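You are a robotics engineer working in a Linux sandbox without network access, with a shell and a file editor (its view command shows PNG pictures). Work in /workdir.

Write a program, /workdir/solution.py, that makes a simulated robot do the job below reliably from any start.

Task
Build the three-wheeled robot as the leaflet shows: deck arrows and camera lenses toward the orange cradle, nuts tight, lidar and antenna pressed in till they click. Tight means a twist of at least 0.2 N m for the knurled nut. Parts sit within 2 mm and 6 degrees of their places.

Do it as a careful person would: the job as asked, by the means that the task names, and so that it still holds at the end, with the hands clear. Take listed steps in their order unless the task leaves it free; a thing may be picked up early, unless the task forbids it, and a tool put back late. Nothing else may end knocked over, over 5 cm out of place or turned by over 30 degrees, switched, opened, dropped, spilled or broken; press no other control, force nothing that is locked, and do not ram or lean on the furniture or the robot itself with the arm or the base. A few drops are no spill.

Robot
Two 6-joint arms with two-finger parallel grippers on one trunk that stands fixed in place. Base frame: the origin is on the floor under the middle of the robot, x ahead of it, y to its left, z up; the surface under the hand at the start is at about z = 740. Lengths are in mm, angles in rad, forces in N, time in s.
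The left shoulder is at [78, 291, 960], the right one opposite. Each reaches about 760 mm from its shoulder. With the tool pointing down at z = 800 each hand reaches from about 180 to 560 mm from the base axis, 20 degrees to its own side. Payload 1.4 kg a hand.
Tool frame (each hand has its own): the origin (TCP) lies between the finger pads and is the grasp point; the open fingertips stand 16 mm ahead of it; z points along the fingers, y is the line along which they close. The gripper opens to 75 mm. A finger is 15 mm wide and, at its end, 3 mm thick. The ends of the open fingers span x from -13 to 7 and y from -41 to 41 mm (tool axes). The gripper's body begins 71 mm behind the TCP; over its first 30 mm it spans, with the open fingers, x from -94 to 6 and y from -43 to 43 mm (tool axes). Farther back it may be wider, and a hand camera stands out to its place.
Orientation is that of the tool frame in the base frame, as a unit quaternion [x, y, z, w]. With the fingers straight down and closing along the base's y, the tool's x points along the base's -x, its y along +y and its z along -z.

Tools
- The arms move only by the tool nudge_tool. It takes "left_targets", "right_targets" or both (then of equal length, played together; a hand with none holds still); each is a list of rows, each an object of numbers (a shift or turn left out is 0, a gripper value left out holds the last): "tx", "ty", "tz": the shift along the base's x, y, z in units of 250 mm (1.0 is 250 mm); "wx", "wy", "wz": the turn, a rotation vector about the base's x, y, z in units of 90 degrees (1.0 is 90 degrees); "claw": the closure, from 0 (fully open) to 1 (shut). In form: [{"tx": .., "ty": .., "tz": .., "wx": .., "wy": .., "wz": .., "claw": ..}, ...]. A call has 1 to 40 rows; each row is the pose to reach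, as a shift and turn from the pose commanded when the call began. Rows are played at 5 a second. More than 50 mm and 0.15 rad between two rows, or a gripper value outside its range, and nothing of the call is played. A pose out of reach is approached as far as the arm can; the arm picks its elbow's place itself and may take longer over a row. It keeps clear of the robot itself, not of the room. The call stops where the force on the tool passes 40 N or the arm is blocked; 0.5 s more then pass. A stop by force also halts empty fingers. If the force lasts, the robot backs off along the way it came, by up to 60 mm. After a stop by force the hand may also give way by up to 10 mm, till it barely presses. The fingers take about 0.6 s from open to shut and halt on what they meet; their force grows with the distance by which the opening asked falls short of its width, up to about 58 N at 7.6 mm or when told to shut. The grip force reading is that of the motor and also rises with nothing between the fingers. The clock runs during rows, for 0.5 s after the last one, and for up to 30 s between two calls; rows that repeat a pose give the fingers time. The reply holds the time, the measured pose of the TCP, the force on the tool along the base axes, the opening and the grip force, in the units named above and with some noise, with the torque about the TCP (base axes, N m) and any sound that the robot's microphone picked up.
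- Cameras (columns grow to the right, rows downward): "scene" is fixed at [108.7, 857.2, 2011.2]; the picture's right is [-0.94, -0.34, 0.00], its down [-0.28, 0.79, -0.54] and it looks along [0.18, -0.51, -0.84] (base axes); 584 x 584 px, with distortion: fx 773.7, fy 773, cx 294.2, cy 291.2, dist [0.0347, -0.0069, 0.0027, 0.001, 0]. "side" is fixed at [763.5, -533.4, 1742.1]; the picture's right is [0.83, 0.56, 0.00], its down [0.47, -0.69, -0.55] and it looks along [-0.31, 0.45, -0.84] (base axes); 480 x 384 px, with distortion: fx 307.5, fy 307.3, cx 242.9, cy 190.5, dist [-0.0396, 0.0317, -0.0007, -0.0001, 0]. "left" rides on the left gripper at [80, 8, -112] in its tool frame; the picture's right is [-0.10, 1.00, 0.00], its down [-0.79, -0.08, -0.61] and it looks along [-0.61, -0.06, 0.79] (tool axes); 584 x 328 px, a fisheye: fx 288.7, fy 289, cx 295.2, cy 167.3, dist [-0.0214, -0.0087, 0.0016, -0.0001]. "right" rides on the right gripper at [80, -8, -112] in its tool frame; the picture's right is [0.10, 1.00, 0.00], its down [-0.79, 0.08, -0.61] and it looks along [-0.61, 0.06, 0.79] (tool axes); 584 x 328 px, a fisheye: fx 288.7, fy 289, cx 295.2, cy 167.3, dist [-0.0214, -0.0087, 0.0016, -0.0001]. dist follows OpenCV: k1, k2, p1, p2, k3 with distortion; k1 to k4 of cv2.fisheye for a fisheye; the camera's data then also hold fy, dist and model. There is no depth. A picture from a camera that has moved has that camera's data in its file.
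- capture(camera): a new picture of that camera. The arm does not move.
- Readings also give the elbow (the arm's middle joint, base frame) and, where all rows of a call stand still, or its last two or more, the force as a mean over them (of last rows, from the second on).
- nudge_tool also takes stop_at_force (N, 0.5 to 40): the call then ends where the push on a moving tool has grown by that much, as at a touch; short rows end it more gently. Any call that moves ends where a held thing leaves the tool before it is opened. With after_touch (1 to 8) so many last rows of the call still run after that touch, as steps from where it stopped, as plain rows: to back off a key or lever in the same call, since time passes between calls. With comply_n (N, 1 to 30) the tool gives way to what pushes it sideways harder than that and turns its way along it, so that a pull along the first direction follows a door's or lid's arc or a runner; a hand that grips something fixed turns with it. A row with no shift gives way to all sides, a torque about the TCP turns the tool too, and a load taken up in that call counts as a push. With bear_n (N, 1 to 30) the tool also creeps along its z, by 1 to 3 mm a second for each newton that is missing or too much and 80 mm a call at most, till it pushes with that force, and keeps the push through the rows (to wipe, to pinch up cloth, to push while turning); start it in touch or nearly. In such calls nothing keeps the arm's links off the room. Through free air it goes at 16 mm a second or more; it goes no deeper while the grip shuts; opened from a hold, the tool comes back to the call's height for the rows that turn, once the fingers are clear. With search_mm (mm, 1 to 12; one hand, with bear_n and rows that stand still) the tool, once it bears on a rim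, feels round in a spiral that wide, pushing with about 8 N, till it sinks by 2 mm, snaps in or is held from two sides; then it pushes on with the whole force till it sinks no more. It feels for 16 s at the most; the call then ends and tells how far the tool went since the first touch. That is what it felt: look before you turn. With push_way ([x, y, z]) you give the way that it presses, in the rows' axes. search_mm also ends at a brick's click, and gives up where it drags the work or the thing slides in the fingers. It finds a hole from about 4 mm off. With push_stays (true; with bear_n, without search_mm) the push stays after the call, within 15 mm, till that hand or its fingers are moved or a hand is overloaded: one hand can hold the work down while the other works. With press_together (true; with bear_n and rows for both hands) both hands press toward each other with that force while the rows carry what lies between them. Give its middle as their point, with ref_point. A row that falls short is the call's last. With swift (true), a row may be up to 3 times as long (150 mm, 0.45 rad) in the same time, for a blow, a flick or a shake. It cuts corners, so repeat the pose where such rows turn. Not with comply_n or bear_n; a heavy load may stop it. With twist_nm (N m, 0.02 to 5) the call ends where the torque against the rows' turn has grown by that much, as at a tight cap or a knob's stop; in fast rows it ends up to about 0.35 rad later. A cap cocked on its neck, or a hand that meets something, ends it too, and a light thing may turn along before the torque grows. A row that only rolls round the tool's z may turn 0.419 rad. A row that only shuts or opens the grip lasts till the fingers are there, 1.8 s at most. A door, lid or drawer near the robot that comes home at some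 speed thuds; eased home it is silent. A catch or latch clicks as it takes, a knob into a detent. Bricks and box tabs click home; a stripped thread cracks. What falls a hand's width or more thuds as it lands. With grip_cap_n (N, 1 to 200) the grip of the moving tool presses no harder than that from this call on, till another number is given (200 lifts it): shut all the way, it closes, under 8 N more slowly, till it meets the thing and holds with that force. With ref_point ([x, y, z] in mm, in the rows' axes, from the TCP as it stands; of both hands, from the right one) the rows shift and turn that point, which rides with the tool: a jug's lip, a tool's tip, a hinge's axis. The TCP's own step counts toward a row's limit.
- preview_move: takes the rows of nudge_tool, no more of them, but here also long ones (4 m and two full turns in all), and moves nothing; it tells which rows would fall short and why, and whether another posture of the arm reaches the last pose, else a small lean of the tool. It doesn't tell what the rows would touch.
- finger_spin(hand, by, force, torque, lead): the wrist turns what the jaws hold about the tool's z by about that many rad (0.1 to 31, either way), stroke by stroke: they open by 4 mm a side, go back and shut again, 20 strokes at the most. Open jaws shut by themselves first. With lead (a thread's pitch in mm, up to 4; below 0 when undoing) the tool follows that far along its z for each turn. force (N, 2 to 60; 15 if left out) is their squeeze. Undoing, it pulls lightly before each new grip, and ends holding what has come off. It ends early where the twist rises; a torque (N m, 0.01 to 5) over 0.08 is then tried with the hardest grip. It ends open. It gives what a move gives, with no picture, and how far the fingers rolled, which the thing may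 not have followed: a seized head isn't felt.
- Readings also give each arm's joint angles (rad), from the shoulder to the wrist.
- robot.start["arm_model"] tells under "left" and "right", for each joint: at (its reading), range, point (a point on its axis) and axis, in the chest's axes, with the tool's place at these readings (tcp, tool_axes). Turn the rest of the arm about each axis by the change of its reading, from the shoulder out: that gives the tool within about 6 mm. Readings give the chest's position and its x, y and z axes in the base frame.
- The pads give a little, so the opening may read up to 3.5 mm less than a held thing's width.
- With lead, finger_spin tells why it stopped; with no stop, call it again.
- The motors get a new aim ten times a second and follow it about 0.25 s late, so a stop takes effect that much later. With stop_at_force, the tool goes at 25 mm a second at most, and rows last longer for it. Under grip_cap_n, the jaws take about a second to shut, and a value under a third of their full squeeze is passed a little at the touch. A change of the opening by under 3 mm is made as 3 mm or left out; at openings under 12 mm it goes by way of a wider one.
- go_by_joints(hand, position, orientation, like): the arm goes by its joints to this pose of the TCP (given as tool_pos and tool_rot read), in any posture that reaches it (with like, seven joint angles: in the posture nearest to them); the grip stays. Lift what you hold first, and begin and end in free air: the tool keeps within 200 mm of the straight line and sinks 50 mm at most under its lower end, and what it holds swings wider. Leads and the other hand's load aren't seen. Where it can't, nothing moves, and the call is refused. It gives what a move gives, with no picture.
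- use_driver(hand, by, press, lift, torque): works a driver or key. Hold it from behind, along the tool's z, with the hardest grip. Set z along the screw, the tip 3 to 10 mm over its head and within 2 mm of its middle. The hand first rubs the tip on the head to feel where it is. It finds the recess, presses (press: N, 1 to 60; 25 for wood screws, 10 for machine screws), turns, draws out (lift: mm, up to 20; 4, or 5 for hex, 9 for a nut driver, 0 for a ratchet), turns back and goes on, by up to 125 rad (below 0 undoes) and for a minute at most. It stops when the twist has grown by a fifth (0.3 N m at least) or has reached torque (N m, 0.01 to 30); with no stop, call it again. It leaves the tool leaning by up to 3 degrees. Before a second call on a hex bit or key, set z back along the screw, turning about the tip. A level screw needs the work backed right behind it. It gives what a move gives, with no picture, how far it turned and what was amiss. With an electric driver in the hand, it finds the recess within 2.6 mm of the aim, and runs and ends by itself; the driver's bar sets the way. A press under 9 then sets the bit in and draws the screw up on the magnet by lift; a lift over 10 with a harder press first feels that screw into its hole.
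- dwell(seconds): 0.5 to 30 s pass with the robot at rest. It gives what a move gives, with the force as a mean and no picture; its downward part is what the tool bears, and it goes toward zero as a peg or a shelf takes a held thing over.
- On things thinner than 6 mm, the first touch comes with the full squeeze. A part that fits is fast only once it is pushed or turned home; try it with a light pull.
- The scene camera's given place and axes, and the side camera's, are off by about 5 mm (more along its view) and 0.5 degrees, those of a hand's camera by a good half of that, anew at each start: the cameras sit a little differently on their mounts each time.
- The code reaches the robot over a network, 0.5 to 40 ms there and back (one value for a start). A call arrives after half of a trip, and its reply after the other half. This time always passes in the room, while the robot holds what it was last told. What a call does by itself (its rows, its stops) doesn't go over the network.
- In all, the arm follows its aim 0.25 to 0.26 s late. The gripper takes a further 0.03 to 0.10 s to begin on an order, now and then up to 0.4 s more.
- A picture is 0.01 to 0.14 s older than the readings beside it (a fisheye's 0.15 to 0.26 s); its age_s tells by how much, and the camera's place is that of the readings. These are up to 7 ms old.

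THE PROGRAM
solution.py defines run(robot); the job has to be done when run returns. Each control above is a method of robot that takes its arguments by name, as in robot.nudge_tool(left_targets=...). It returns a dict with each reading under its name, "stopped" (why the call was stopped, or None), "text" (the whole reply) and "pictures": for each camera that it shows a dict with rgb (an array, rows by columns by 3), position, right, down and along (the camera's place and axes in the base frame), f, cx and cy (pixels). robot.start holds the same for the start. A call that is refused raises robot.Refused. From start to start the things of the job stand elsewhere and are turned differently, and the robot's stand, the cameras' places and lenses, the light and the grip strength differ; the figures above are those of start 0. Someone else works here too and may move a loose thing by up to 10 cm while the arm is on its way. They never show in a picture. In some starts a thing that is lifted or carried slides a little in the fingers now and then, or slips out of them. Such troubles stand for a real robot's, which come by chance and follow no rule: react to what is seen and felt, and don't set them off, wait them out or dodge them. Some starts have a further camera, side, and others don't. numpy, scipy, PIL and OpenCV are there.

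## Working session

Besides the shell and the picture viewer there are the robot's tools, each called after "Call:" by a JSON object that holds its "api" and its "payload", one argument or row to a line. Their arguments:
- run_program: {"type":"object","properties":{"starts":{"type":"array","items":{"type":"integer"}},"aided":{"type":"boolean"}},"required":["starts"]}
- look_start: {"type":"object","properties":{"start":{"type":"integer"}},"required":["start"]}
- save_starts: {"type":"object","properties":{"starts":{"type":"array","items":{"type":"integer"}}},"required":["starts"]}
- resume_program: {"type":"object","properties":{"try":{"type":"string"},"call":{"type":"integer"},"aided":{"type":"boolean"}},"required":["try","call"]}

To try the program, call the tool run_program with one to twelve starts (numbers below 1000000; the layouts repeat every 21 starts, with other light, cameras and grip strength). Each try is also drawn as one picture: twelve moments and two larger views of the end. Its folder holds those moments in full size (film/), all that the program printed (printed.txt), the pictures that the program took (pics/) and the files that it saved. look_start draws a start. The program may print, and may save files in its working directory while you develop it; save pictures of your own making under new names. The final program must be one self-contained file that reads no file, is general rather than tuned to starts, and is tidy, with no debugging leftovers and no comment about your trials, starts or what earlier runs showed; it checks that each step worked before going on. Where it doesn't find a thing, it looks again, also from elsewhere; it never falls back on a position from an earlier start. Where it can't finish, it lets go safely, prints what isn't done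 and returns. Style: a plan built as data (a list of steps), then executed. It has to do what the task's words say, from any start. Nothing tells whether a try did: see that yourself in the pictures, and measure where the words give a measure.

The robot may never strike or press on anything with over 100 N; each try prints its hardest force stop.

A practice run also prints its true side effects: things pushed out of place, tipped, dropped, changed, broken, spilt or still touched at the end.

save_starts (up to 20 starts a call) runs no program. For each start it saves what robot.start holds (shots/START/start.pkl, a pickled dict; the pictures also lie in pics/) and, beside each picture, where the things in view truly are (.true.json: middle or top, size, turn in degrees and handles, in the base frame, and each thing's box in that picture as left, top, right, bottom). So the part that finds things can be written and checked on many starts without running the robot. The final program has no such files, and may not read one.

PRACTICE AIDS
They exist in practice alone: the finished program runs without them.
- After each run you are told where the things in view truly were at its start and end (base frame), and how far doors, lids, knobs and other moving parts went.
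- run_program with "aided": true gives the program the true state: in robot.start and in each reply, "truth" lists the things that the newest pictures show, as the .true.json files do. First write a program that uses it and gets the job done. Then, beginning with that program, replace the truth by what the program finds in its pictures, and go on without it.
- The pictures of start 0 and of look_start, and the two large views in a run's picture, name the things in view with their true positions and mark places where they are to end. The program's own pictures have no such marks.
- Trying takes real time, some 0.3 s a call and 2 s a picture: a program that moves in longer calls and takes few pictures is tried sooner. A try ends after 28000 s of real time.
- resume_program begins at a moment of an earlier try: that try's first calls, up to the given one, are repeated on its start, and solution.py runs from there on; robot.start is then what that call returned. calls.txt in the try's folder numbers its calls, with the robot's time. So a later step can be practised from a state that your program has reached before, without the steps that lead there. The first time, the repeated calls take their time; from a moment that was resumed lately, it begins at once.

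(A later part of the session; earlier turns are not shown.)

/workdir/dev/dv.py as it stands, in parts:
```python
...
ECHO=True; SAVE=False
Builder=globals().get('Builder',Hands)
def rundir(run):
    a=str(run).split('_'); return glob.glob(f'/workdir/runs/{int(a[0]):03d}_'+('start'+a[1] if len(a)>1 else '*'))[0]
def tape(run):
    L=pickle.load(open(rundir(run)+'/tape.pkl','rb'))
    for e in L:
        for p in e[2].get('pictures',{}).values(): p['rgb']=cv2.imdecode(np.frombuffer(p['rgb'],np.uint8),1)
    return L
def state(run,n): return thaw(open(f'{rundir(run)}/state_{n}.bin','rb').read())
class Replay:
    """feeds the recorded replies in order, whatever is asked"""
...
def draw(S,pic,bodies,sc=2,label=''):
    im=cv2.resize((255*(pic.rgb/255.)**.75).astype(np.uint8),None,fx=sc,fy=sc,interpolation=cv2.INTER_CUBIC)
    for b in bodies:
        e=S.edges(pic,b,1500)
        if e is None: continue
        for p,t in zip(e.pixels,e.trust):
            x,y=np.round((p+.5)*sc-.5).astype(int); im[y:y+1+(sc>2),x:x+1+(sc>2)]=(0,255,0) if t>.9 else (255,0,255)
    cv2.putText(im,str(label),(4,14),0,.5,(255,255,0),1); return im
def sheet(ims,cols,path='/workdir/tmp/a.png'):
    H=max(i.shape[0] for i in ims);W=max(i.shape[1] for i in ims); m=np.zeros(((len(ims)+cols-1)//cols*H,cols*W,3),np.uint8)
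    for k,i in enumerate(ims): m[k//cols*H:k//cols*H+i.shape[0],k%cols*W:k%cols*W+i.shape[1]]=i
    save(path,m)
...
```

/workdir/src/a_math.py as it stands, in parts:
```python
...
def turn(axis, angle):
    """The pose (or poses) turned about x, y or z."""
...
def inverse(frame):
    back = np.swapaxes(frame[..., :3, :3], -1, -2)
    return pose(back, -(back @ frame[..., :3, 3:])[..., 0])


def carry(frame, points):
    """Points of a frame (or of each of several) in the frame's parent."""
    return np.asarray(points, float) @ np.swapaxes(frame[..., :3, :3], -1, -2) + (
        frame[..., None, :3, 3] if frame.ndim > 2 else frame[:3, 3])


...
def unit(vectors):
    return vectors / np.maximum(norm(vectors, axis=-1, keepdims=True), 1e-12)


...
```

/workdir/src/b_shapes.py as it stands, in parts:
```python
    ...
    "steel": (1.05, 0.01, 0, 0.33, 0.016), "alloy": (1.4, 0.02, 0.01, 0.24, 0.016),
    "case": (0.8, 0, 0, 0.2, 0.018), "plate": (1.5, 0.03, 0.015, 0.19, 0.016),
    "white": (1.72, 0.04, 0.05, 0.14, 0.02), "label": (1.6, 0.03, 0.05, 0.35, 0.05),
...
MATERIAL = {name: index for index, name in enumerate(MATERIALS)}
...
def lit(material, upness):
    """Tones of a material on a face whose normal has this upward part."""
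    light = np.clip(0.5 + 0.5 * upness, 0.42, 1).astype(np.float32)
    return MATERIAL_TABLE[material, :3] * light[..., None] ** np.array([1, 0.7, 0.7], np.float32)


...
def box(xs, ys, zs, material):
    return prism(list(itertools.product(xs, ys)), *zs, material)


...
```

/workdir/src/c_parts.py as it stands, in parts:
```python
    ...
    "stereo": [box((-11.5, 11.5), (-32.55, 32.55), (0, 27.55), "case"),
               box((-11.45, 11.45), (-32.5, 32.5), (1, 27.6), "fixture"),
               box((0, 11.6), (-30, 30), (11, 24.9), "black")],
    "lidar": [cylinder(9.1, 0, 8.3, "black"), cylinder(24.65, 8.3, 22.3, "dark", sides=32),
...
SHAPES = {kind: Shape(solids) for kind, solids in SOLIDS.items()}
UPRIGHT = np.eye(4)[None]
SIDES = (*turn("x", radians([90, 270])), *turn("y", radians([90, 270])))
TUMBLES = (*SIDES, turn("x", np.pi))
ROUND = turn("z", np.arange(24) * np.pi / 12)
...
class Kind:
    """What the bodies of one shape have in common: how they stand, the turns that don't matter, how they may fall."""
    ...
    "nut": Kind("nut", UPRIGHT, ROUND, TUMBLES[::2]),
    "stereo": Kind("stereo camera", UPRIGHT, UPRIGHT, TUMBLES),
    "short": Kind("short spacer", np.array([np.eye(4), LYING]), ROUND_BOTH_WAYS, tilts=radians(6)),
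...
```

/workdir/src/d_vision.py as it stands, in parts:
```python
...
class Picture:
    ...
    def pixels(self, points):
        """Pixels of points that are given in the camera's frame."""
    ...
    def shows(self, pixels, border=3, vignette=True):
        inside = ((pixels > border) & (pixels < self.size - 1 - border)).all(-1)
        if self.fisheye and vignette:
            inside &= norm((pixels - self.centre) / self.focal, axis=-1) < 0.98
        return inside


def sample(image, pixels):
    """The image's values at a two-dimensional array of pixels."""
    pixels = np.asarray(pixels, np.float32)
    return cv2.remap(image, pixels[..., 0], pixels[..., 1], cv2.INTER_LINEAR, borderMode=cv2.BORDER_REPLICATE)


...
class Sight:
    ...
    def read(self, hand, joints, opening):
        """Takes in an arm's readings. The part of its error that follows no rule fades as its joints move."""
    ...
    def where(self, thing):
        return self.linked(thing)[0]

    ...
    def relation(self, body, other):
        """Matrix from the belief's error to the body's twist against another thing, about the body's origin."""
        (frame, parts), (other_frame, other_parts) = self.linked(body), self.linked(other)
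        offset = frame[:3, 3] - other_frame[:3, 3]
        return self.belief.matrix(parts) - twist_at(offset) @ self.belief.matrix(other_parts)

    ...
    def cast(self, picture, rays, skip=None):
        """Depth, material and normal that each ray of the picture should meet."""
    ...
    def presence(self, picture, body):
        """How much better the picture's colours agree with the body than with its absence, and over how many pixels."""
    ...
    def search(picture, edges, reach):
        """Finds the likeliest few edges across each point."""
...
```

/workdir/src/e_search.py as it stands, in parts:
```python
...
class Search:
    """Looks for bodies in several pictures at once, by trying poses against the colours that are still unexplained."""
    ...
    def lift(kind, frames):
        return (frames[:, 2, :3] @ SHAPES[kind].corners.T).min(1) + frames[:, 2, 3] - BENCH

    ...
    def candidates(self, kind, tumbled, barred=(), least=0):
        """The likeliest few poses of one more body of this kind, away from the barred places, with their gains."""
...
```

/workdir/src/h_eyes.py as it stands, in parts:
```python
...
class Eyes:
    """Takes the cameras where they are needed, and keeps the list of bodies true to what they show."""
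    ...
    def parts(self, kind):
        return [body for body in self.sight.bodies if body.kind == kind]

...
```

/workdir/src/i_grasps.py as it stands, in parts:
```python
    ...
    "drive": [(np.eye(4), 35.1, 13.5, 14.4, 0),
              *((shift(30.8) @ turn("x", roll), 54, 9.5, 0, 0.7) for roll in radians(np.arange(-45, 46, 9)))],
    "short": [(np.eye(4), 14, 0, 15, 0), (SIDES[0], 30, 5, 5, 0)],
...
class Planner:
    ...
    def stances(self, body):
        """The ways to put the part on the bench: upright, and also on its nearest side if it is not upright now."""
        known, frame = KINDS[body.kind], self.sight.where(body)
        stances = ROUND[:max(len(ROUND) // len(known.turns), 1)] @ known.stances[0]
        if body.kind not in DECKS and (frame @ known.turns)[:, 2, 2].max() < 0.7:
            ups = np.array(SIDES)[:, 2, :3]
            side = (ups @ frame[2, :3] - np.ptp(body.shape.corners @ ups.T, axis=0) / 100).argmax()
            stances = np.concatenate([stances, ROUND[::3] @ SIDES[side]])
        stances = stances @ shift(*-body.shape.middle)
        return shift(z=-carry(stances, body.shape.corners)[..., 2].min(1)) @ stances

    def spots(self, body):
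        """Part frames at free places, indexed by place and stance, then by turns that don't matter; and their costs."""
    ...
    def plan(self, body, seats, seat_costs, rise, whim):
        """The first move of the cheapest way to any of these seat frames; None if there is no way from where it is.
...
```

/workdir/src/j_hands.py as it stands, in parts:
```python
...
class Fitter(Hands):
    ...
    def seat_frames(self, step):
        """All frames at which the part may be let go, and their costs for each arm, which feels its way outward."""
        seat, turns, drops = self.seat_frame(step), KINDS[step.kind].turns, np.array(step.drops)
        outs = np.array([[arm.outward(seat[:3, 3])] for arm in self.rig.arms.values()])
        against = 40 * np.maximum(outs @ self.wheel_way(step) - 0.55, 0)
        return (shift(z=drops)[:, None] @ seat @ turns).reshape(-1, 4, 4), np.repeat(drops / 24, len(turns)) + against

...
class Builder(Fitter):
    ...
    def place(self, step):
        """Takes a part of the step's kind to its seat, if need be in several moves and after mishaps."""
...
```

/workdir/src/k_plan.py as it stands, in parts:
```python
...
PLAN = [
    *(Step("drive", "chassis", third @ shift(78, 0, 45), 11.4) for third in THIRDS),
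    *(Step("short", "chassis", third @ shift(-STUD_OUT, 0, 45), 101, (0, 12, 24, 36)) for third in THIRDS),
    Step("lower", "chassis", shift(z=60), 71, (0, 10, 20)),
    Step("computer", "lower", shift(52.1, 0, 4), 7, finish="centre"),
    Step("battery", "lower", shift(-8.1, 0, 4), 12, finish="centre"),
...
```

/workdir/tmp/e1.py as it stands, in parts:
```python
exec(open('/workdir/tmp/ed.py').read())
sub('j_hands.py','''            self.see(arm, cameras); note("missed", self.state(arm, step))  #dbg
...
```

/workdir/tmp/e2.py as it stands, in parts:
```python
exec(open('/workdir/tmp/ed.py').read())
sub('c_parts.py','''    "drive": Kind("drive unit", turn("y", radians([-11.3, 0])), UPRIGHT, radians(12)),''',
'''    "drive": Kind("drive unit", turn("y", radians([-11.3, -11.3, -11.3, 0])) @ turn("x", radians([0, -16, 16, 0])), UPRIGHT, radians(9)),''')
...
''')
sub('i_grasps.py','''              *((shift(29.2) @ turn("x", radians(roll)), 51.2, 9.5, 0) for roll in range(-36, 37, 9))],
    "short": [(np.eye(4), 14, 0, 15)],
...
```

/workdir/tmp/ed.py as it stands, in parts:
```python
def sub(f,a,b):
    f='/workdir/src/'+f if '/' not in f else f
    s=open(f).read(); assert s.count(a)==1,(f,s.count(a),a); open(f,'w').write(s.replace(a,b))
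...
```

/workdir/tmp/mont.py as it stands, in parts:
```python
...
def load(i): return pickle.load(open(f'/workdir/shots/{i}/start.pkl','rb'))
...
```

```bash
cd /workdir && cat tmp/reg.py tmp/pics.py; sed -n '/STEP 18/,$p' runs/048_start322/notes.txt | sed 's/  */ /g' | cut -c1-150 | grep -v " fit " | head -42; sed -n '/def where/,$p' src/d_vision.py | grep -v "#dbg"
```

```text
"""reg.py RUN steps... : replays steps with the current code and compares the rows sent"""
import sys,glob,re
exec(open('/workdir/dev/dv.py').read()); ECHO=False
run=sys.argv[1]; L=tape(run); notes=open(rundir(run)+'/notes.txt').read()
class Cmp(Replay):
    worst=0
    def __getattr__(s,name):
        f=Replay.__getattr__(s,name)
        def call(**kw):
            r=f(**kw); e=s.L[s.i][1]
            for k in kw:
                if 'targets' in k: Cmp.worst=max(Cmp.worst,max(abs(kw[k][-1][c]-e[k][-1][c])*250 for c in ('tx','ty','tz')))
            return r
        return call
for k in map(int,sys.argv[2:]):
    Cmp.worst=0
    try:
        if k<0:
            R=Cmp(L,0); eyes=Eyes(Rig(R)); eyes.calibrate(); eyes.survey(); print(run,'survey',R.i,Cmp.worst,eyes.missing()); continue
        cp=int(re.search(rf'\[(\d+) \d+s\] === STEP {k} ',notes)[1]); R=Cmp(L,cp); eyes=state(run,cp); eyes.rig.robot=R
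        eyes.rig.troubles=(Trouble,)
        Builder(eyes).place(PLAN[k]); print(run,k,'ok',cp,R.i,round(Cmp.worst,2),flush=True)
    except (Replay.End,AssertionError) as e: print(run,k,'diverged',R.i,round(Cmp.worst,2),repr(e)[:70],flush=True)
# pics.py RUN scale cols idx... : pictures of a tape by call number (resumed runs: offset by base)
exec(open('/workdir/dev/dv.py').read())
import re
run=sys.argv[1]; sc=float(sys.argv[2]); cols=int(sys.argv[3]); L=tape(run)
base=int(re.match(r'\[(\d+)',open(rundir(run)+'/notes.txt').read())[1]); base=base if base>20 else 0
caps=[i+base for i,e in enumerate(L) if e[0]=='capture']
want=[]
for a in sys.argv[4:]:
    lo,_,hi=a.partition('-'); want+=[c for c in caps if int(lo)<=c<=int(hi or lo)]
ims=[]
for c in want:
    cam=L[c-base][1]['camera']; im=L[c-base][2]['pictures'][cam]['rgb']
    im=cv2.resize((255*(im/255.)**.75).astype(np.uint8),None,fx=sc,fy=sc,interpolation=cv2.INTER_CUBIC); cv2.putText(im,f'{c} {cam}',(4,14),0,.5,(255,255,0),1); ims.append(im)
print(want); sheet(ims,cols)
[1091 3884s] === STEP 18 stereo
[1094 3887s] face -1.00 -0.13 0.69 [-149.46 -9.7 154.42]
[1094 3887s] plan stereo direct 3.59 best 3.59 pick 1.96 seat 1.94
[1094 3887s] move right 23.00 True [ 467.72 -127.84 858.71] [ 16.9 36.59 108.26 37.6 6.5 101.15] [ 25.37 45.82 62.45 69.57 -7.33 -63.48]
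[1097 3890s] relocate (stereo) ([ 398.63 -176.62 739.36])
[1103 3895s] doubt right 0.30 (0.52 0.51 0.44) [3272.54 2913.39 0. ] (0.51 0.44)
[1103 3896s] doubt right 0.80 (0.44 0.46 0.44) [3272.54 2913.39 0. ] (0.51 0.44 0.36)
[1103 3897s] candidate stereo [ 396.78 -179.19 740.27] [ 0. -0.01 1. ] 5332.17 0.63
[1103 3897s] candidate stereo [ 397.03 -178.87 740.3 ] [-0.01 0.01 1. ] 5337.06 0.61
[1103 3897s] candidate stereo [ 413.9 -149.65 740.72] [0.01 0.02 1. ] 1581.27 0.31
[1103 3897s] candidate stereo [ 467.87 -356.8 740.25] [-0.01 -0.01 1. ] 1660.44 0.00
[1103 3898s] candidate stereo [ 396.32 -179.81 768.24] [ 0. -0.02 -1. ] 6433.40 0.64
[1103 3898s] candidate stereo [ 396.79 -178.88 768.33] [-0. -0.02 -1. ] 6454.72 0.67
[1103 3898s] found stereo ([ 397.9 -180.86 766.58])
[1106 3902s] face -1.00 0.02 0.67 [-145.22 0.45 -120.69]
[1106 3903s] plan stereo direct inf best inf pick 1.88 seat 1.94
[1106 3903s] haul right bite 16.00 width 48.00 lean 42.00 [ 8.92 26.95 138.05 -16.26 -28.33 -36.67]
[1113 3910s] pick miss [-0.19 -0.34 -0.78 0.19 0.13 0.32] above 24.78 opening 64.00
[1115 3912s] pinched 23.20 48.00
[1119 3916s] relocate (stereo) ([ 322.66 -207.35 767.15])
[1125 3921s] candidate stereo [ 302.02 -217.22 740.81] [0.02 0.02 1. ] 2505.60 0.00
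[1125 3921s] candidate stereo [ 418.72 -112.73 740.37] [ 0.02 -0.01 1. ] 2685.87 0.00
[1125 3921s] candidate stereo [ 303.91 -188.37 761.19] [0.01 0. 1. ] 2205.36 0.35
[1125 3921s] candidate stereo [ 411.68 -114.96 740.5 ] [-0.04 0. 1. ] 2798.02 0.00
[1125 3922s] candidate stereo [ 420.89 -121.77 751.8 ] [1. 0.01 0.01] 5146.57 0.00
[1125 3922s] candidate stereo [ 404.97 -115.16 751.55] [ 1. -0. 0.01] 4663.65 0.00
[1125 3922s] candidate stereo [ 264.76 -186.21 772.89] [-0.01 1. -0.01] 4424.51 0.00
[1125 3922s] candidate stereo [ 272.3 -142.64 823.66] [ 0.01 -0.01 1. ] 1644.70 0.00
[1125 3922s] candidate stereo [ 275.1 -138.74 823.05] [-0.01 0.01 1. ] 1562.23 0.00
[1125 3922s] candidate stereo [ 487.51 -173.37 761.95] [ 0.01 -0.02 1. ] 996.28 0.00
[1125 3922s] candidate stereo [377.99 -85.52 786.08] [ 0.01 -0.01 1. ] 1208.89 0.00
[1125 3922s] found stereo ()
[1160 3953s] candidate stereo [ 322.7 -207.18 740.34] [-0.01 0.01 1. ] 9178.59 0.73
[1160 3953s] candidate stereo [ 322.67 -207.72 740.19] [-0. 0.01 1. ] 8145.40 0.82
[1160 3954s] found stereo ([ 323.34 -209.29 738.76])
[1163 3959s] face -1.00 -0.14 0.64 [-135.13 4.11 161.58]
[1163 3959s] plan stereo direct 3.58 best 3.58 pick 1.57 seat 1.93
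[1163 3959s] move right 23.00 True [ 467.93 -127.93 858.55] [ 23.76 31.17 119.55 30.89 -0.75 -30.19] [ 17.74 40.44 72.96 67.75 -0.42 108.63]
[1170 3965s] pick miss [ 0.2 -0.15 -0.96 0.05 -0.09 0.04] above 19.43 opening 39.00
[1172 3966s] gripped 23.20 23.00 50.80
[1175 3969s] see (0.90) 1.93 0.87
[1178 3976s] see (0.46) 1.51 0.43
    def where(self, thing):
        return self.linked(thing)[0]

    def tool(self, hand):
        return self.true_frame(self.postures[hand])[0]

    def relation(self, body, other):
        """Matrix from the belief's error to the body's twist against another thing, about the body's origin."""
        (frame, parts), (other_frame, other_parts) = self.linked(body), self.linked(other)
        offset = frame[:3, 3] - other_frame[:3, 3]
        return self.belief.matrix(parts) - twist_at(offset) @ self.belief.matrix(other_parts)

    # ---- bodies

    def add(self, kind, frame, cov, follows=None):
        body = Body(kind, SHAPES[kind])
        self.bodies.append(body)
        self.belief.put(body, frame, cov, follows)
        return body

    def forget(self, thing):
        self.belief.drop(thing)
        if thing in self.bodies:
            self.bodies.remove(thing)

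    def attach(self, body, hand, grasp):
        """The pads centre a part and turn it square to them; along them it stays as it was."""
        slip = twist_between(np.eye(4), inverse(self.tool(hand)) @ self.where(body) @ grasp) * (1, 0, 1, 0, 1, 0)
        body.hand = hand
        self.belief.put(body, twisted(np.eye(4), slip) @ inverse(grasp), np.zeros((6, 6)))
        self.loosen_grip(body, spread(1.2, 0.4, 1.2, 1.5, 2, 1.5))

    def loosen_grip(self, body, cov):
        lever = twist_at(self.belief.values[body][:3, 3])
        self.belief.loosen(body, lever @ cov @ lever.T)

    def release(self, body, cov):
        frame, parts = self.linked(body)
        body.hand = None
        self.belief.put(body, frame, cov, parts)

    def tie(self, body, base, frame, cov):
        """Takes the body to be at this frame, give or take the covariance, and to share the errors of the base."""
        base_frame, parts = self.linked(base)
        lever = twist_at(frame[:3, 3] - base_frame[:3, 3])
        self.belief.put(body, frame, cov, {block: lever @ part for block, part in parts.items()})

    def nudge(self, bodies, step, cov):
        """Takes these bodies to have moved as one by this step, give or take a twist about the first."""
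        origin, levers = self.where(bodies[0])[:3, 3], np.zeros((len(self.belief.cov), 6))
        for body in bodies:
            levers[self.belief.span(body)] = twist_at(self.where(body)[:3, 3] - origin)
            self.belief.values[body] = pose(at=step) @ self.belief.values[body]
        self.belief.cov += levers @ cov @ levers.T

    def on_bench(self, points, margin=5):
        spot = carry(inverse(self.station), points)[..., :2]
        return ((spot > BENCH_AREA[0] + margin) & (spot < BENCH_AREA[1] - margin)).all(-1)

    def cast(self, picture, rays, skip=None):
        """Depth, material and normal that each ray of the picture should meet."""
        camera = self.where(picture)
        origin, ways = camera[:3, 3], rays @ camera[:3, :3].T
        depth = np.where(ways[:, 2] < -0.01, (BENCH - origin[2]) / np.minimum(ways[:, 2], -0.01), 1e5)
        spots = origin + ways * depth[:, None]
        beside_trunk = (spots[:, 0] < 205) & (abs(spots[:, 1]) < 460)
        material = np.select([~self.on_bench(spots), beside_trunk], [MATERIAL["unknown"], MATERIAL["gloom"]],
                             MATERIAL["bench"])
        normal = np.tile(UP, (len(rays), 1))
        toward = picture.links[:, :3] - origin
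        along = ways @ toward.T
        covered = (((toward ** 2).sum(1) - along ** 2 < (picture.links[:, 3] + 12) ** 2) & (along > 0)).any(1)
        depth[covered], material[covered] = 1, MATERIAL["unknown"]
        scene = [(body.shape, self.where(body)) for body in self.bodies if body is not skip] + picture.hands
        if picture.posture:
            unmounted = camera @ inverse(self.belief.values[picture.camera, "mount"])
            scene += [(shape, unmounted @ local) for shape, local in picture.fingers]
        for shape, frame in scene:
            toward = carry(frame, shape.middle) - origin
            along = ways @ toward
            aimed = np.flatnonzero((toward @ toward - along ** 2 < shape.radius ** 2) & (along > -shape.radius))
            for near in (aimed[first:first + 2000] for first in range(0, len(aimed), 2000)):
                far, stuff, facing = shape.hit(carry(inverse(frame), origin), ways[near] @ frame[:3, :3])
                closer = far < depth[near]
                near = near[closer]
                depth[near], material[near], normal[near] = far[closer], stuff[closer], facing[closer] @ frame[:3, :3].T
        return depth, material, normal

    def presence(self, picture, body):
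        """How much better the picture's colours agree with the body than with its absence, and over how many pixels."""
        shape, frame, camera = body.shape, self.where(body), self.where(picture)
        relative = inverse(camera) @ frame
        points = carry(relative, shape.skin)
        rays, depth, pixels = unit(points), norm(points, axis=1), picture.pixels(points)
        facing = -(shape.skin_normals @ relative[:3, :3].T * rays).sum(1)
        seen = np.flatnonzero((facing > 0.1) & picture.shows(pixels))
        if len(seen):
            seen = seen[self.cast(picture, rays[seen])[0] > depth[seen] - 2]
        if not len(seen):
            return 0.0, 0.0
        found = shades(sample(picture.tones, pixels[None, seen])[0])
        _, behind, normal = self.cast(picture, rays[seen], body)
        material = shape.skin_materials[seen]
        gain = (likeness(found, shades(lit(material, shape.skin_normals[seen] @ frame[2, :3])), material)
                - explained(found, shades(lit(behind, normal[:, 2])), behind))
        area = shape.skin_areas()[seen] * facing[seen] * (picture.focal[0] / depth[seen]) ** 2
        return np.clip(gain, -4, 6) @ area / area.sum(), area.sum()

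    # ---- fitting a body to a picture

    def edges(self, picture, body, most=320):
        """The body's edges that the picture should show, with the step in tones that is expected across each."""
        shape, frame, camera = body.shape, self.where(body), self.where(picture)
        relative = inverse(camera) @ frame
        toward = shape.edge_points - inverse(relative)[:3, 3]
        front = [(faces * toward).sum(1) < 0 for faces in shape.edge_faces]
        index = np.flatnonzero(np.where(shape.edge_round, front[0] != front[1], front[0] | front[1]))
        points = carry(relative, shape.edge_points[index])
        pixels = picture.pixels(points)
        ways = picture.pixels(points + 0.2 * shape.edge_ways[index] @ relative[:3, :3].T) - pixels
        across = norm(ways, axis=1) * norm(points, axis=1) > 0.05 * picture.focal[0]
        seen = np.flatnonzero(picture.shows(pixels) & across)
        grain = np.clip(GRAIN * picture.focal[0] / norm(points, axis=1), 1, 3)[:, None]
        cells = np.c_[pixels[seen] // (2.5 * np.median(grain)), np.arctan2(ways[seen, 1], ways[seen, 0]) % np.pi // 0.8]
        seen = seen[np.unique(cells, axis=0, return_index=True)[1]]
        seen = self.random.permutation(seen)[:3 * most]
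        if len(seen):
            seen = seen[self.cast(picture, unit(points[seen]))[0] > norm(points[seen], axis=1) - 0.7][:int(1.4 * most)]
        if len(seen) < 6:
            return None
        index, points, pixels, grain = index[seen], points[seen], pixels[seen], grain[seen]
        normals = unit(ways[seen])[:, ::-1] * (1, -1) * grain
        beside = pixels + np.array([-1.6, -0.3, 0.3, 1.6])[:, None, None] * normals
        hits = self.cast(picture, picture.rays(beside))
        depth, material, facing = (column.reshape(4, len(seen), *column.shape[1:]) for column in hits)
        tones = lit(material, facing[..., 2])
        steps = tones[2] - tones[1]
        varies = np.hypot(*(MATERIAL_TABLE[material[1:3], 3] * tones[1:3, :, 0] + 0.05))
        filters = steps / np.c_[varies, [0.12] * len(seen), [0.12] * len(seen)] ** 2
        trust = np.sqrt((filters * steps).sum(1))
        real = (material[1] != material[2]) | ((facing[1] * facing[2]).sum(1) < 0.8) | (abs(depth[1] - depth[2]) > 6)
        clutter = norm(tones[0] - tones[1], axis=1) + norm(tones[3] - tones[2], axis=1)
        usable = real & (clutter < 0.6 * norm(steps, axis=1) + 0.05)
        gripper = material == MATERIAL["gripper"]
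        usable &= gripper[1] != gripper[2] if body.kind.startswith("finger") else ~gripper.any(0)
        gradient = np.stack([(picture.pixels(points + 0.1 * way) - pixels) * 10 for way in camera[:3, :3]], -1)
        gradient = (gradient * normals[..., None]).sum(1) / grain ** 2
        slopes = np.c_[gradient, np.cross(carry(camera, points) - frame[:3, 3], gradient)]
        keep = np.flatnonzero(usable)[:most]
        if len(keep) < 6:
            return None
        return Edges(*(a[keep] for a in (index, pixels, normals, slopes, steps, filters, trust)))

    @staticmethod
    def search(picture, edges, reach):
        """Finds the likeliest few edges across each point."""
        offsets = np.arange(-reach - 1.5, reach + 1.6, 0.5)
        line = edges.pixels[:, None] + offsets[:, None] * edges.normals[:, None]
        along = (edges.normals[:, ::-1] * (1, -1))[:, None]
        profile = sum(sample(picture.tones, line + k * along) for k in (-1, 0, 1)) / 3
        change = profile[:, 4:] - profile[:, :-4]
        sure = edges.trust > 0.9
        expected = np.maximum((edges.filters * edges.steps).sum(1), 1e-6)
        response = np.where(sure[:, None], (change * edges.filters[:, None]).sum(2) / (0.5 * expected[:, None]),
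                            abs(change[..., 0]) / 0.2)
        before, middle, after = response[:, :-2], response[:, 1:-1], response[:, 2:]
        peak = (middle > before) & (middle >= after) & (middle > 0.12) & picture.shows(line[:, 3:-3], 1)
        exact = offsets[3:-3] + 0.25 * (after - before) / np.maximum(2 * middle - before - after, 1e-6)
        score = np.where(peak, np.tanh(1.6 * middle), 0)
        best = np.argsort(-score / (1 + (exact / (1.5 * reach)) ** 2), axis=1)[:, :3 if reach < 8 else 5]
        edges.offsets = np.clip(np.take_along_axis(exact, best, 1), -99, 99)
        edges.scores = np.take_along_axis(score, best, 1)

    def match(self, edges, cov, reach):
        """The twist that best lays the edges on those found: information, its gradient and the share matched."""
        weight = np.clip(edges.trust / 2, 0.25, 1)
        weight *= min(1, EDGE_COUNT / weight.sum())
        root = np.linalg.cholesky(cov)
        slopes = edges.slopes @ root

        def agree(guesses, width):
            misses = edges.offsets - (guesses @ slopes.T)[..., None]
            fits = edges.scores / (1 + (misses / width) ** 2) ** 2
            best = fits.argmax(-1)[..., None]
            fits, misses = (np.take_along_axis(a, best, -1)[..., 0] for a in (fits, misses))
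            return fits * weight, misses, 2 * fits @ weight - (guesses ** 2).sum(1) / 2

        guesses = np.zeros((1, 6))
        if reach > 6:
            tried = self.random.normal(size=(40 * int(reach), 6))
            guesses = np.vstack([guesses, tried[np.argsort(-agree(tried, max(2, reach / 6))[2])[:int(reach)]]])
        for width in np.r_[np.geomspace(max(2.5, reach / 5), 1.3, 8), 1.3, 1.3]:
            fits, misses, _ = agree(guesses, width)
            fits = fits / (EDGE_NOISE * width / 1.3) ** 2
            curvature = np.einsum("gn,ni,nj->gij", fits, slopes, slopes, optimize=True) + np.eye(6)
            guesses = guesses + np.linalg.solve(curvature, ((fits * misses) @ slopes - guesses)[..., None])[..., 0]
        fits, misses, merit = agree(guesses, 1.3)
        best = merit.argmax()
        share = agree(guesses[best:best + 1], 2.0)[0].sum() / weight.sum()
        weighted = edges.slopes.T * fits[best] / EDGE_NOISE ** 2
        return weighted @ edges.slopes, weighted @ (misses[best] + slopes @ guesses[best]), share

    def fit(self, picture, body, least=0.45):
        """Corrects the belief by the body's edges in the picture, if at least that share of them is found.

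        Gives the share, 0 if it is less, and None where the picture shows too little of the body.
        """
        belief = self.belief
        prior, step, slack = belief.values, np.zeros(len(belief.cov)), np.inf
        for _ in range(5):
            edges = self.edges(picture, body)
            if edges is None:
                belief.values = prior
                return None
            relation = self.relation(body, picture)
            cross = belief.cov @ relation.T
            cov, done = relation @ cross + spread(0.02, 0.02, 0.02, 0.01, 0.01, 0.01), relation @ step
            unsure = np.sqrt(np.percentile(((edges.slopes @ cov) * edges.slopes).sum(1), 80))
            if min(slack, unsure) > 7:
                step, slack = cross @ np.linalg.solve(cov, Canvas(self, picture, body).align(self, body, cov)), 4
                belief.values = belief.stepped(prior, step)
                continue
            slack = min(slack, unsure)
            reach = np.ceil(2.8 * slack + 2.5)
            self.search(picture, edges, reach)
            information, gradient, share = self.match(edges, cov * (slack / unsure) ** 2, reach)
            gain = cross @ np.linalg.inv(np.eye(6) + information @ cov)
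            step, slack = gain @ (gradient + information @ done), 1.2
            belief.values = belief.stepped(prior, step)
            if np.percentile(abs(edges.slopes @ (relation @ step - done)), 90) < 1.2:
                break
        if share < least:
            belief.values = prior
            return 0.0
        belief.cov -= gain @ information @ cross.T
        belief.cov = (belief.cov + belief.cov.T) / 2
        return share
```

```bash
cd /workdir && cat > tmp/st1.py <<'E'
import sys,re
exec(open('/workdir/dev/dv.py').read()); ECHO=False
run=sys.argv[1]; cp=int(sys.argv[2]); stop=int(sys.argv[3]); L=tape(run)
R=Replay(L,cp,stop); eyes=state(run,cp); eyes.rig.robot=R; eyes.rig.troubles=(Trouble,); S=eyes.sight
ims=[]; old=Eyes.shoot; last=[eyes.parts('stereo')[0]]; fr=[S.where(last[0])]
def shoot(s,cam):
    p=old(s,cam); b=s.parts('stereo')
    if b: fr[0]=S.where(b[0])
    st=S.random.bit_generator.state
    if b:
        print(R.i,cam,S.presence(p,b[0]),np.sqrt(np.diag(S.relation(b[0],p)@S.belief.cov@S.relation(b[0],p).T)),fr[0][:3,3])
    im=draw(S,p,b,3); S.random.bit_generator.state=st
    c=(p.pixels(carry(inverse(S.where(p))@fr[0],SHAPES['stereo'].middle))*3).astype(int); im=np.pad(im,((400,400),(400,400),(0,0)))
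    im=np.ascontiguousarray(im[c[1]+400-190:c[1]+400+190,c[0]+400-220:c[0]+400+220]); cv2.putText(im,str(R.i),(4,14),0,.5,(255,255,0),1); ims.append(im); return p
Eyes.shoot=shoot
try: Builder(eyes).place(PLAN[18])
except Replay.End: pass
sheet(ims[:6],3)
E
python tmp/st1.py 048_322 1091 1112
```

```text
1094 right (np.float64(2.5786655498883926), np.float64(4583.872672254496)) [0.43 0.48 0.27 0.   0.   0.  ] [ 398.6  -176.61  739.35]
1097 right (np.float64(0.40751516852835656), np.float64(4333.332467799251)) [0.32 0.41 0.19 0.   0.   0.  ] [ 398.63 -176.62  739.36]
1106 right (np.float64(2.7960938684205034), np.float64(4836.6984558214845)) [0.29 0.25 0.32 0.01 0.01 0.  ] [ 397.9  -180.81  766.56]
1109 right (np.float64(3.6787966389720475), np.float64(5977.355919473017)) [0.32 0.31 0.23 0.   0.01 0.  ] [ 398.01 -180.69  767.06]
1112 right (np.float64(3.744052991999321), np.float64(6634.447686722335)) [0.3  0.26 0.18 0.   0.   0.  ] [ 398.12 -180.68  767.05]
```

View /workdir/tmp/a.png

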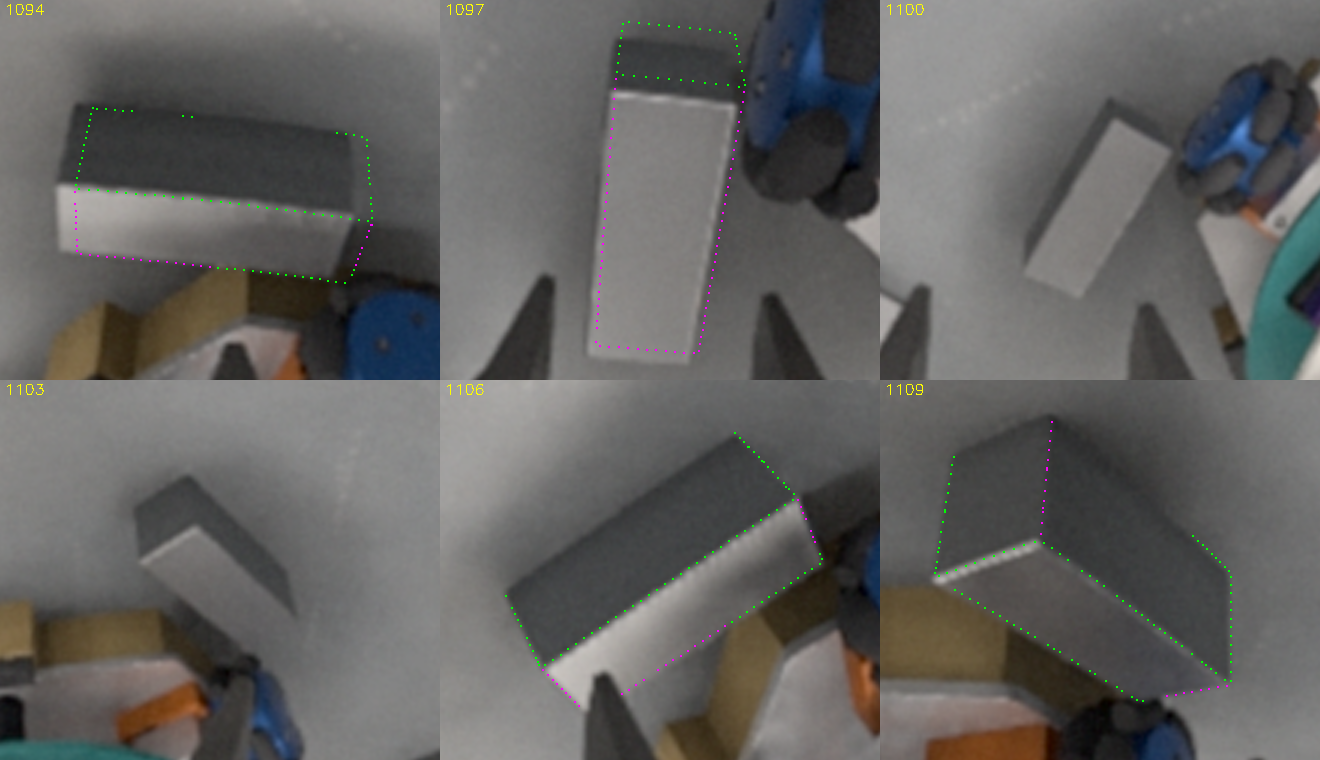

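```bash
cd /workdir && cat > tmp/st2.py <<'E'
import sys,re
exec(open('/workdir/dev/dv.py').read()); ECHO=False
out=[]; old=Eyes.check
def check(s,p,*w):
    r=old(s,p,*w); S=s.sight
    if r and w and w[0].kind=='stereo':
        b=w[0]; sh=b.shape; fr=S.where(b); rel=inverse(S.where(p))@fr; pts=carry(rel,sh.skin); px=p.pixels(pts)
        ok=(-(sh.skin_normals@rel[:3,:3].T*unit(pts)).sum(1)>0.25)&p.shows(px)&(S.cast(p,unit(pts))[0]>norm(pts,axis=1)-2)&(sh.skin_normals[:,0]<.5)
        t=sample(p.tones,px[None])[0]; up=sh.skin_normals@fr[2,:3]
        out.append([np.median(t[ok&m,0]) if (ok&m).sum()>10 else np.nan for m in (up>.9,abs(up)<.2)])
    return r
Eyes.check=check
class Lazy(Replay):
    def __getattr__(s,name):
        f=Replay.__getattr__(s,name)
        def g(**kw):
            r=f(**kw)
            return {**r,'pictures':{c:{**p,'rgb':cv2.imdecode(np.frombuffer(p['rgb'],np.uint8),1)} for c,p in r['pictures'].items()}} if 'pictures' in r else r
        return g
P=None
for d in sorted(glob.glob('/workdir/runs/048_*')):
    run=d.split('/')[-1].replace('start',''); L=pickle.load(open(d+'/tape.pkl','rb'))
    cp=int(re.search(r'\[(\d+) \d+s\] === STEP 18 ',open(d+'/notes.txt').read())[1]); eyes=state(run,cp); eyes.rig.robot=Lazy(L,cp,cp+9); eyes.rig.troubles=(Trouble,)
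    try: Builder(eyes).place(PLAN[18])
    except (Replay.End,AssertionError): pass
o=np.array(out); print(np.sort(o[:,0])); print(np.sort(o[:,1]))
E
time python tmp/st2.py; grep -n "lit(" src/*.py | cut -c1-150; python - <<'E'
import json,glob
d=json.load(open(glob.glob('/workdir/shots/0/pics/*scene*.true.json')[0])); d=d['things'] if 'things' in d else list(d.values())[0]; print(d[0])
E
```

```text
[0.62 0.72 0.81 0.82 0.92 0.96 0.97 0.98 0.99 0.99 1.   1.01 1.02 1.06 1.15 1.18 1.2  1.22 1.24 1.32 1.34 1.38 1.39 1.42 1.46 1.52  nan  nan]
[0.3  0.31 0.32 0.32 0.32 0.32 0.33 0.37 0.37 0.38 0.38 0.39 0.41 0.41 0.42 0.43 0.5  0.5   nan  nan  nan  nan  nan  nan  nan  nan  nan  nan]
src/b_shapes.py:27:def lit(material, upness):
src/b_shapes.py:125:        return np.min([(part[:, :3] @ points + part[:, 3:]).max(0) for part in np.split(planes, self.starts[1:])], 0)
src/d_vision.py:379:        gain = (likeness(found, shades(lit(material, shape.skin_normals[seen] @ frame[2, :3])), material)
src/d_vision.py:380:                - explained(found, shades(lit(behind, normal[:, 2])), behind))
src/d_vision.py:411:        tones = lit(material, facing[..., 2])
src/e_search.py:30:        expected = np.dstack([shades(lit(material, normal[:, 2].reshape(depth.shape))), material]).astype(np.float32)
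src/e_search.py:43:        best = np.max([likeness(layers[..., :3], shade, material) for shade in shades(lit(material, np.arange(2)))], 0)
src/e_search.py:69:            expected = shades(lit(material, frames[near, 2, :3] @ shape.skin_normals[:count].T))
src/f_arm.py:255:        if (extra := [line for line in reply["text"].split("\n") if not line.startswith(("left_", "right_", "chest", "t:", "stops so 
{'name': 'drive unit', 'centre': [276.0, 471.0, 761.0], 'size': [93.0, 54.0, 54.0], 'yaw': 98.0, 'tilt': 11, 'foot_top_z': [725.0, 797.0], 'box': [262, 469, 296, 530]}
real	0m25.451s
user	0m24.234s
sys	0m0.983s
```

```bash
cd /workdir && python - <<'E'
exec(open('tmp/ed.py').read())
sub('b_shapes.py','"case": (0.8, 0, 0, 0.2, 0.018)','"case": (1.08, 0, 0, 0.22, 0.017)')
sub('b_shapes.py','''    """Tones of a material on a face whose normal has this upward part."""
    light = np.clip(0.5 + 0.5 * upness, 0.42, 1).astype(np.float32)
''','''    """Tones of a material on a face whose normal has this upward part. The camera's case mirrors the ceiling."""
    light = np.clip(0.5 + 0.5 * upness, 0.42, 1).astype(np.float32)
    light = np.where(material == MATERIAL["case"], light * np.sqrt(light), light)
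''')
sub('c_parts.py','''               box((-11.45, 11.45), (-32.5, 32.5), (1, 27.6), "fixture"),
''','')
sub('c_parts.py','Kind("stereo camera", UPRIGHT, UPRIGHT, TUMBLES)','Kind("stereo camera", UPRIGHT, UPRIGHT, SIDES)')
sub('i_grasps.py','radians(np.arange(-45, 46, 9))','radians(np.arange(-63, 64, 9))')
sub('i_grasps.py','''        """The ways to put the part on the bench: upright, and also on its nearest side if it is not upright now."""
''','''        """The ways to put the part on the bench: upright, and also on its nearest side if it is not upright now.

        A drive unit that is put down most of the way upright rolls the rest of the way by itself.
        """
''')
sub('i_grasps.py','''            stances = np.concatenate([stances, ROUND[::3] @ SIDES[side]])
''','''            rolls = radians([-28, 28]) if body.kind == "drive" else ()
            stances = np.concatenate([stances, ROUND[::3] @ SIDES[side], *(stances[::2] @ turn("x", a) for a in rolls)])
''')
E
cat > tmp/p2.py <<'E'
import sys,re
exec(open('/workdir/dev/dv.py').read()); ECHO=False
P=None
for s in (322,325,334,333):
    run=f'048_{s}'; cp=int(re.search(r'\[(\d+) \d+s\] === STEP 0 ',open(rundir(run)+'/notes.txt').read())[1]); eyes=state(run,cp); B=Builder(eyes); S=eyes.sight
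    for kind,k,T in (('drive',0,turn('y',radians(-10))@turn('x',np.pi/2)),('stereo',18,turn('y',np.pi/2)),('stereo',18,turn('y',np.pi))):
      b=eyes.parts(kind)[0]; old=S.belief.values[b]; spots,_=B.planner.spots(b); res=[]
      for j in range(3):
        f=turn('z',S.random.uniform(0,6.3))@T; f[:2,3]=spots[S.random.integers(len(spots)),0,:2,3]; f[2,3]=-Search.lift(kind,f[None])[0]; S.belief.values[b]=f; t=time.time()
        m=B.planner.plan(b,*B.seat_frames(PLAN[k]),PLAN[k].entry+14,0)
        res.append('None' if not m else f"{m.width:.0f} {'F' if m.final else 'b'} up {m.target[2,2]:.2f} tilt {(f@m.grasp)[2,1]:.2f} {(m.target@m.grasp)[2,1]:.2f} {time.time()-t:.0f}s")
      S.belief.values[b]=old; print(s,kind,round(T[2,2]),res,flush=True)
E
time python tmp/p2.py
```

```text
322 drive 0 ['54 b up 0.87 tilt -0.45 0.56 1s', '54 b up 0.87 tilt -0.45 0.56 1s', '54 b up 0.87 tilt -0.45 0.56 1s']
322 stereo 0 ['None', 'None', 'None']
322 stereo -1 ['None', 'None', 'None']
325 drive 0 ['54 b up 0.87 tilt 0.45 -0.56 1s', '54 b up 0.87 tilt -0.45 0.56 1s', '54 b up 0.87 tilt -0.45 0.56 1s']
325 stereo 0 ['None', '65 b up 0.00 tilt 0.00 0.00 2s', 'None']
325 stereo -1 ['None', 'None', 'None']
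334 drive 0 ['54 b up 0.87 tilt 0.45 -0.56 1s', '54 b up 0.87 tilt 0.45 -0.56 1s', '54 b up 0.00 tilt 0.45 0.45 1s']
334 stereo 0 ['None', 'None', 'None']
334 stereo -1 ['None', 'None', 'None']
333 drive 0 ['54 b up 0.87 tilt -0.45 0.56 1s', '54 b up 0.87 tilt 0.45 -0.56 1s', '54 b up 0.00 tilt -0.45 -0.45 1s']
333 stereo 0 ['None', 'None', '65 b up 1.00 tilt -0.00 0.00 3s']
333 stereo -1 ['None', 'None', 'None']
real	0m33.193s
user	0m32.672s
sys	0m0.459s
```

```bash
cd /workdir && cat > tmp/p2.py <<'E'
import sys,re
exec(open('/workdir/dev/dv.py').read()); ECHO=False
P=None; Y=lambda a:turn('y',radians(a)); X=lambda a:turn('x',radians(a))
cases={'s':[('stereo',18,Y(90)),('stereo',18,Y(-90)),('stereo',18,Y(180))],'b':[('battery',8,Y(90)),('battery',8,Y(180)),('computer',7,Y(90)),('computer',7,Y(180))],'n':[('nut',13,X(180)),('nut',13,X(90)),('lidar',17,X(180)),('lidar',17,X(90))]}
for kind,k,T in sum((cases[c] for c in sys.argv[1]),[]):
    res=[]
    for s in (322,325,334):
      run=f'048_{s}'; cp=int(re.search(rf'\[(\d+) \d+s\] === STEP {k} ',open(rundir(run)+'/notes.txt').read())[1]); eyes=state(run,cp); S=eyes.sight
      if P is None: B=P=Builder(eyes)
      B.eyes,B.rig,B.sight,B.planner.rig,B.planner.sight=eyes,eyes.rig,S,eyes.rig,S
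      b=B.candidates(PLAN[k])[0]; spots,_=B.planner.spots(b)
      for j in range(2):
        f=turn('z',S.random.uniform(0,6.3))@T; f[:2,3]=spots[S.random.integers(len(spots)),0,:2,3]; f[2,3]=-Search.lift(kind,f[None])[0]; S.belief.values[b]=f; t=time.time(); seq=''
        for n in range(5):
            m=B.planner.plan(b,*B.seat_frames(PLAN[k]),PLAN[k].entry+14,0)
            seq+='-' if not m else f"{m.width:.0f}{'F' if m.final else 'u' if m.target[2,2]>.7 else 's'}"
            if not m or m.final or m.target[2,2]>.7: break
            S.belief.values[b]=m.target
        res.append(seq)
    print(kind,T[2,:3].round(),res,flush=True)
E
(time python tmp/p2.py sn > tmp/p2a.txt) 2>&1 | grep real & python tmp/p2.py b; wait; cat tmp/p2a.txt
```

```text
battery [-1.  0.  0.] ['71F', '71F', '71F', '71u', '71s71F', '71F']
battery [-0.  0. -1.] ['71s71F', '71s71F', '71s71F', '71s71F', '71s71F', '71s71F']
computer [-1.  0.  0.] ['55s55F', '55F', '55s55F', '55F', '55s55F', '55s55F']
computer [-0.  0. -1.] ['-', '55s55F', '55s55F', '55s55F', '55s55F', '55s55F']
real	0m49.420s
stereo [-1.  0.  0.] ['65u', '65u', '65u', '65u', '-', '65u']
stereo [1. 0. 0.] ['65F', '65F', '65s65F', '65F', '65F', '65s65F']
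stereo [-0.  0. -1.] ['-', '-', '-', '-', '-', '-']
nut [ 0.  0. -1.] ['-', '-', '-', '-', '-', '-']
nut [0. 1. 0.] ['26F', '26s26F', '26F', '26s26F', '26F', '26F']
lidar [ 0.  0. -1.] ['46s46F', '46s46F', '46s46F', '46s46F', '46s46F', '46s46F']
lidar [0. 1. 0.] ['46F', '46F', '46F', '46F', '46F', '46F']
```

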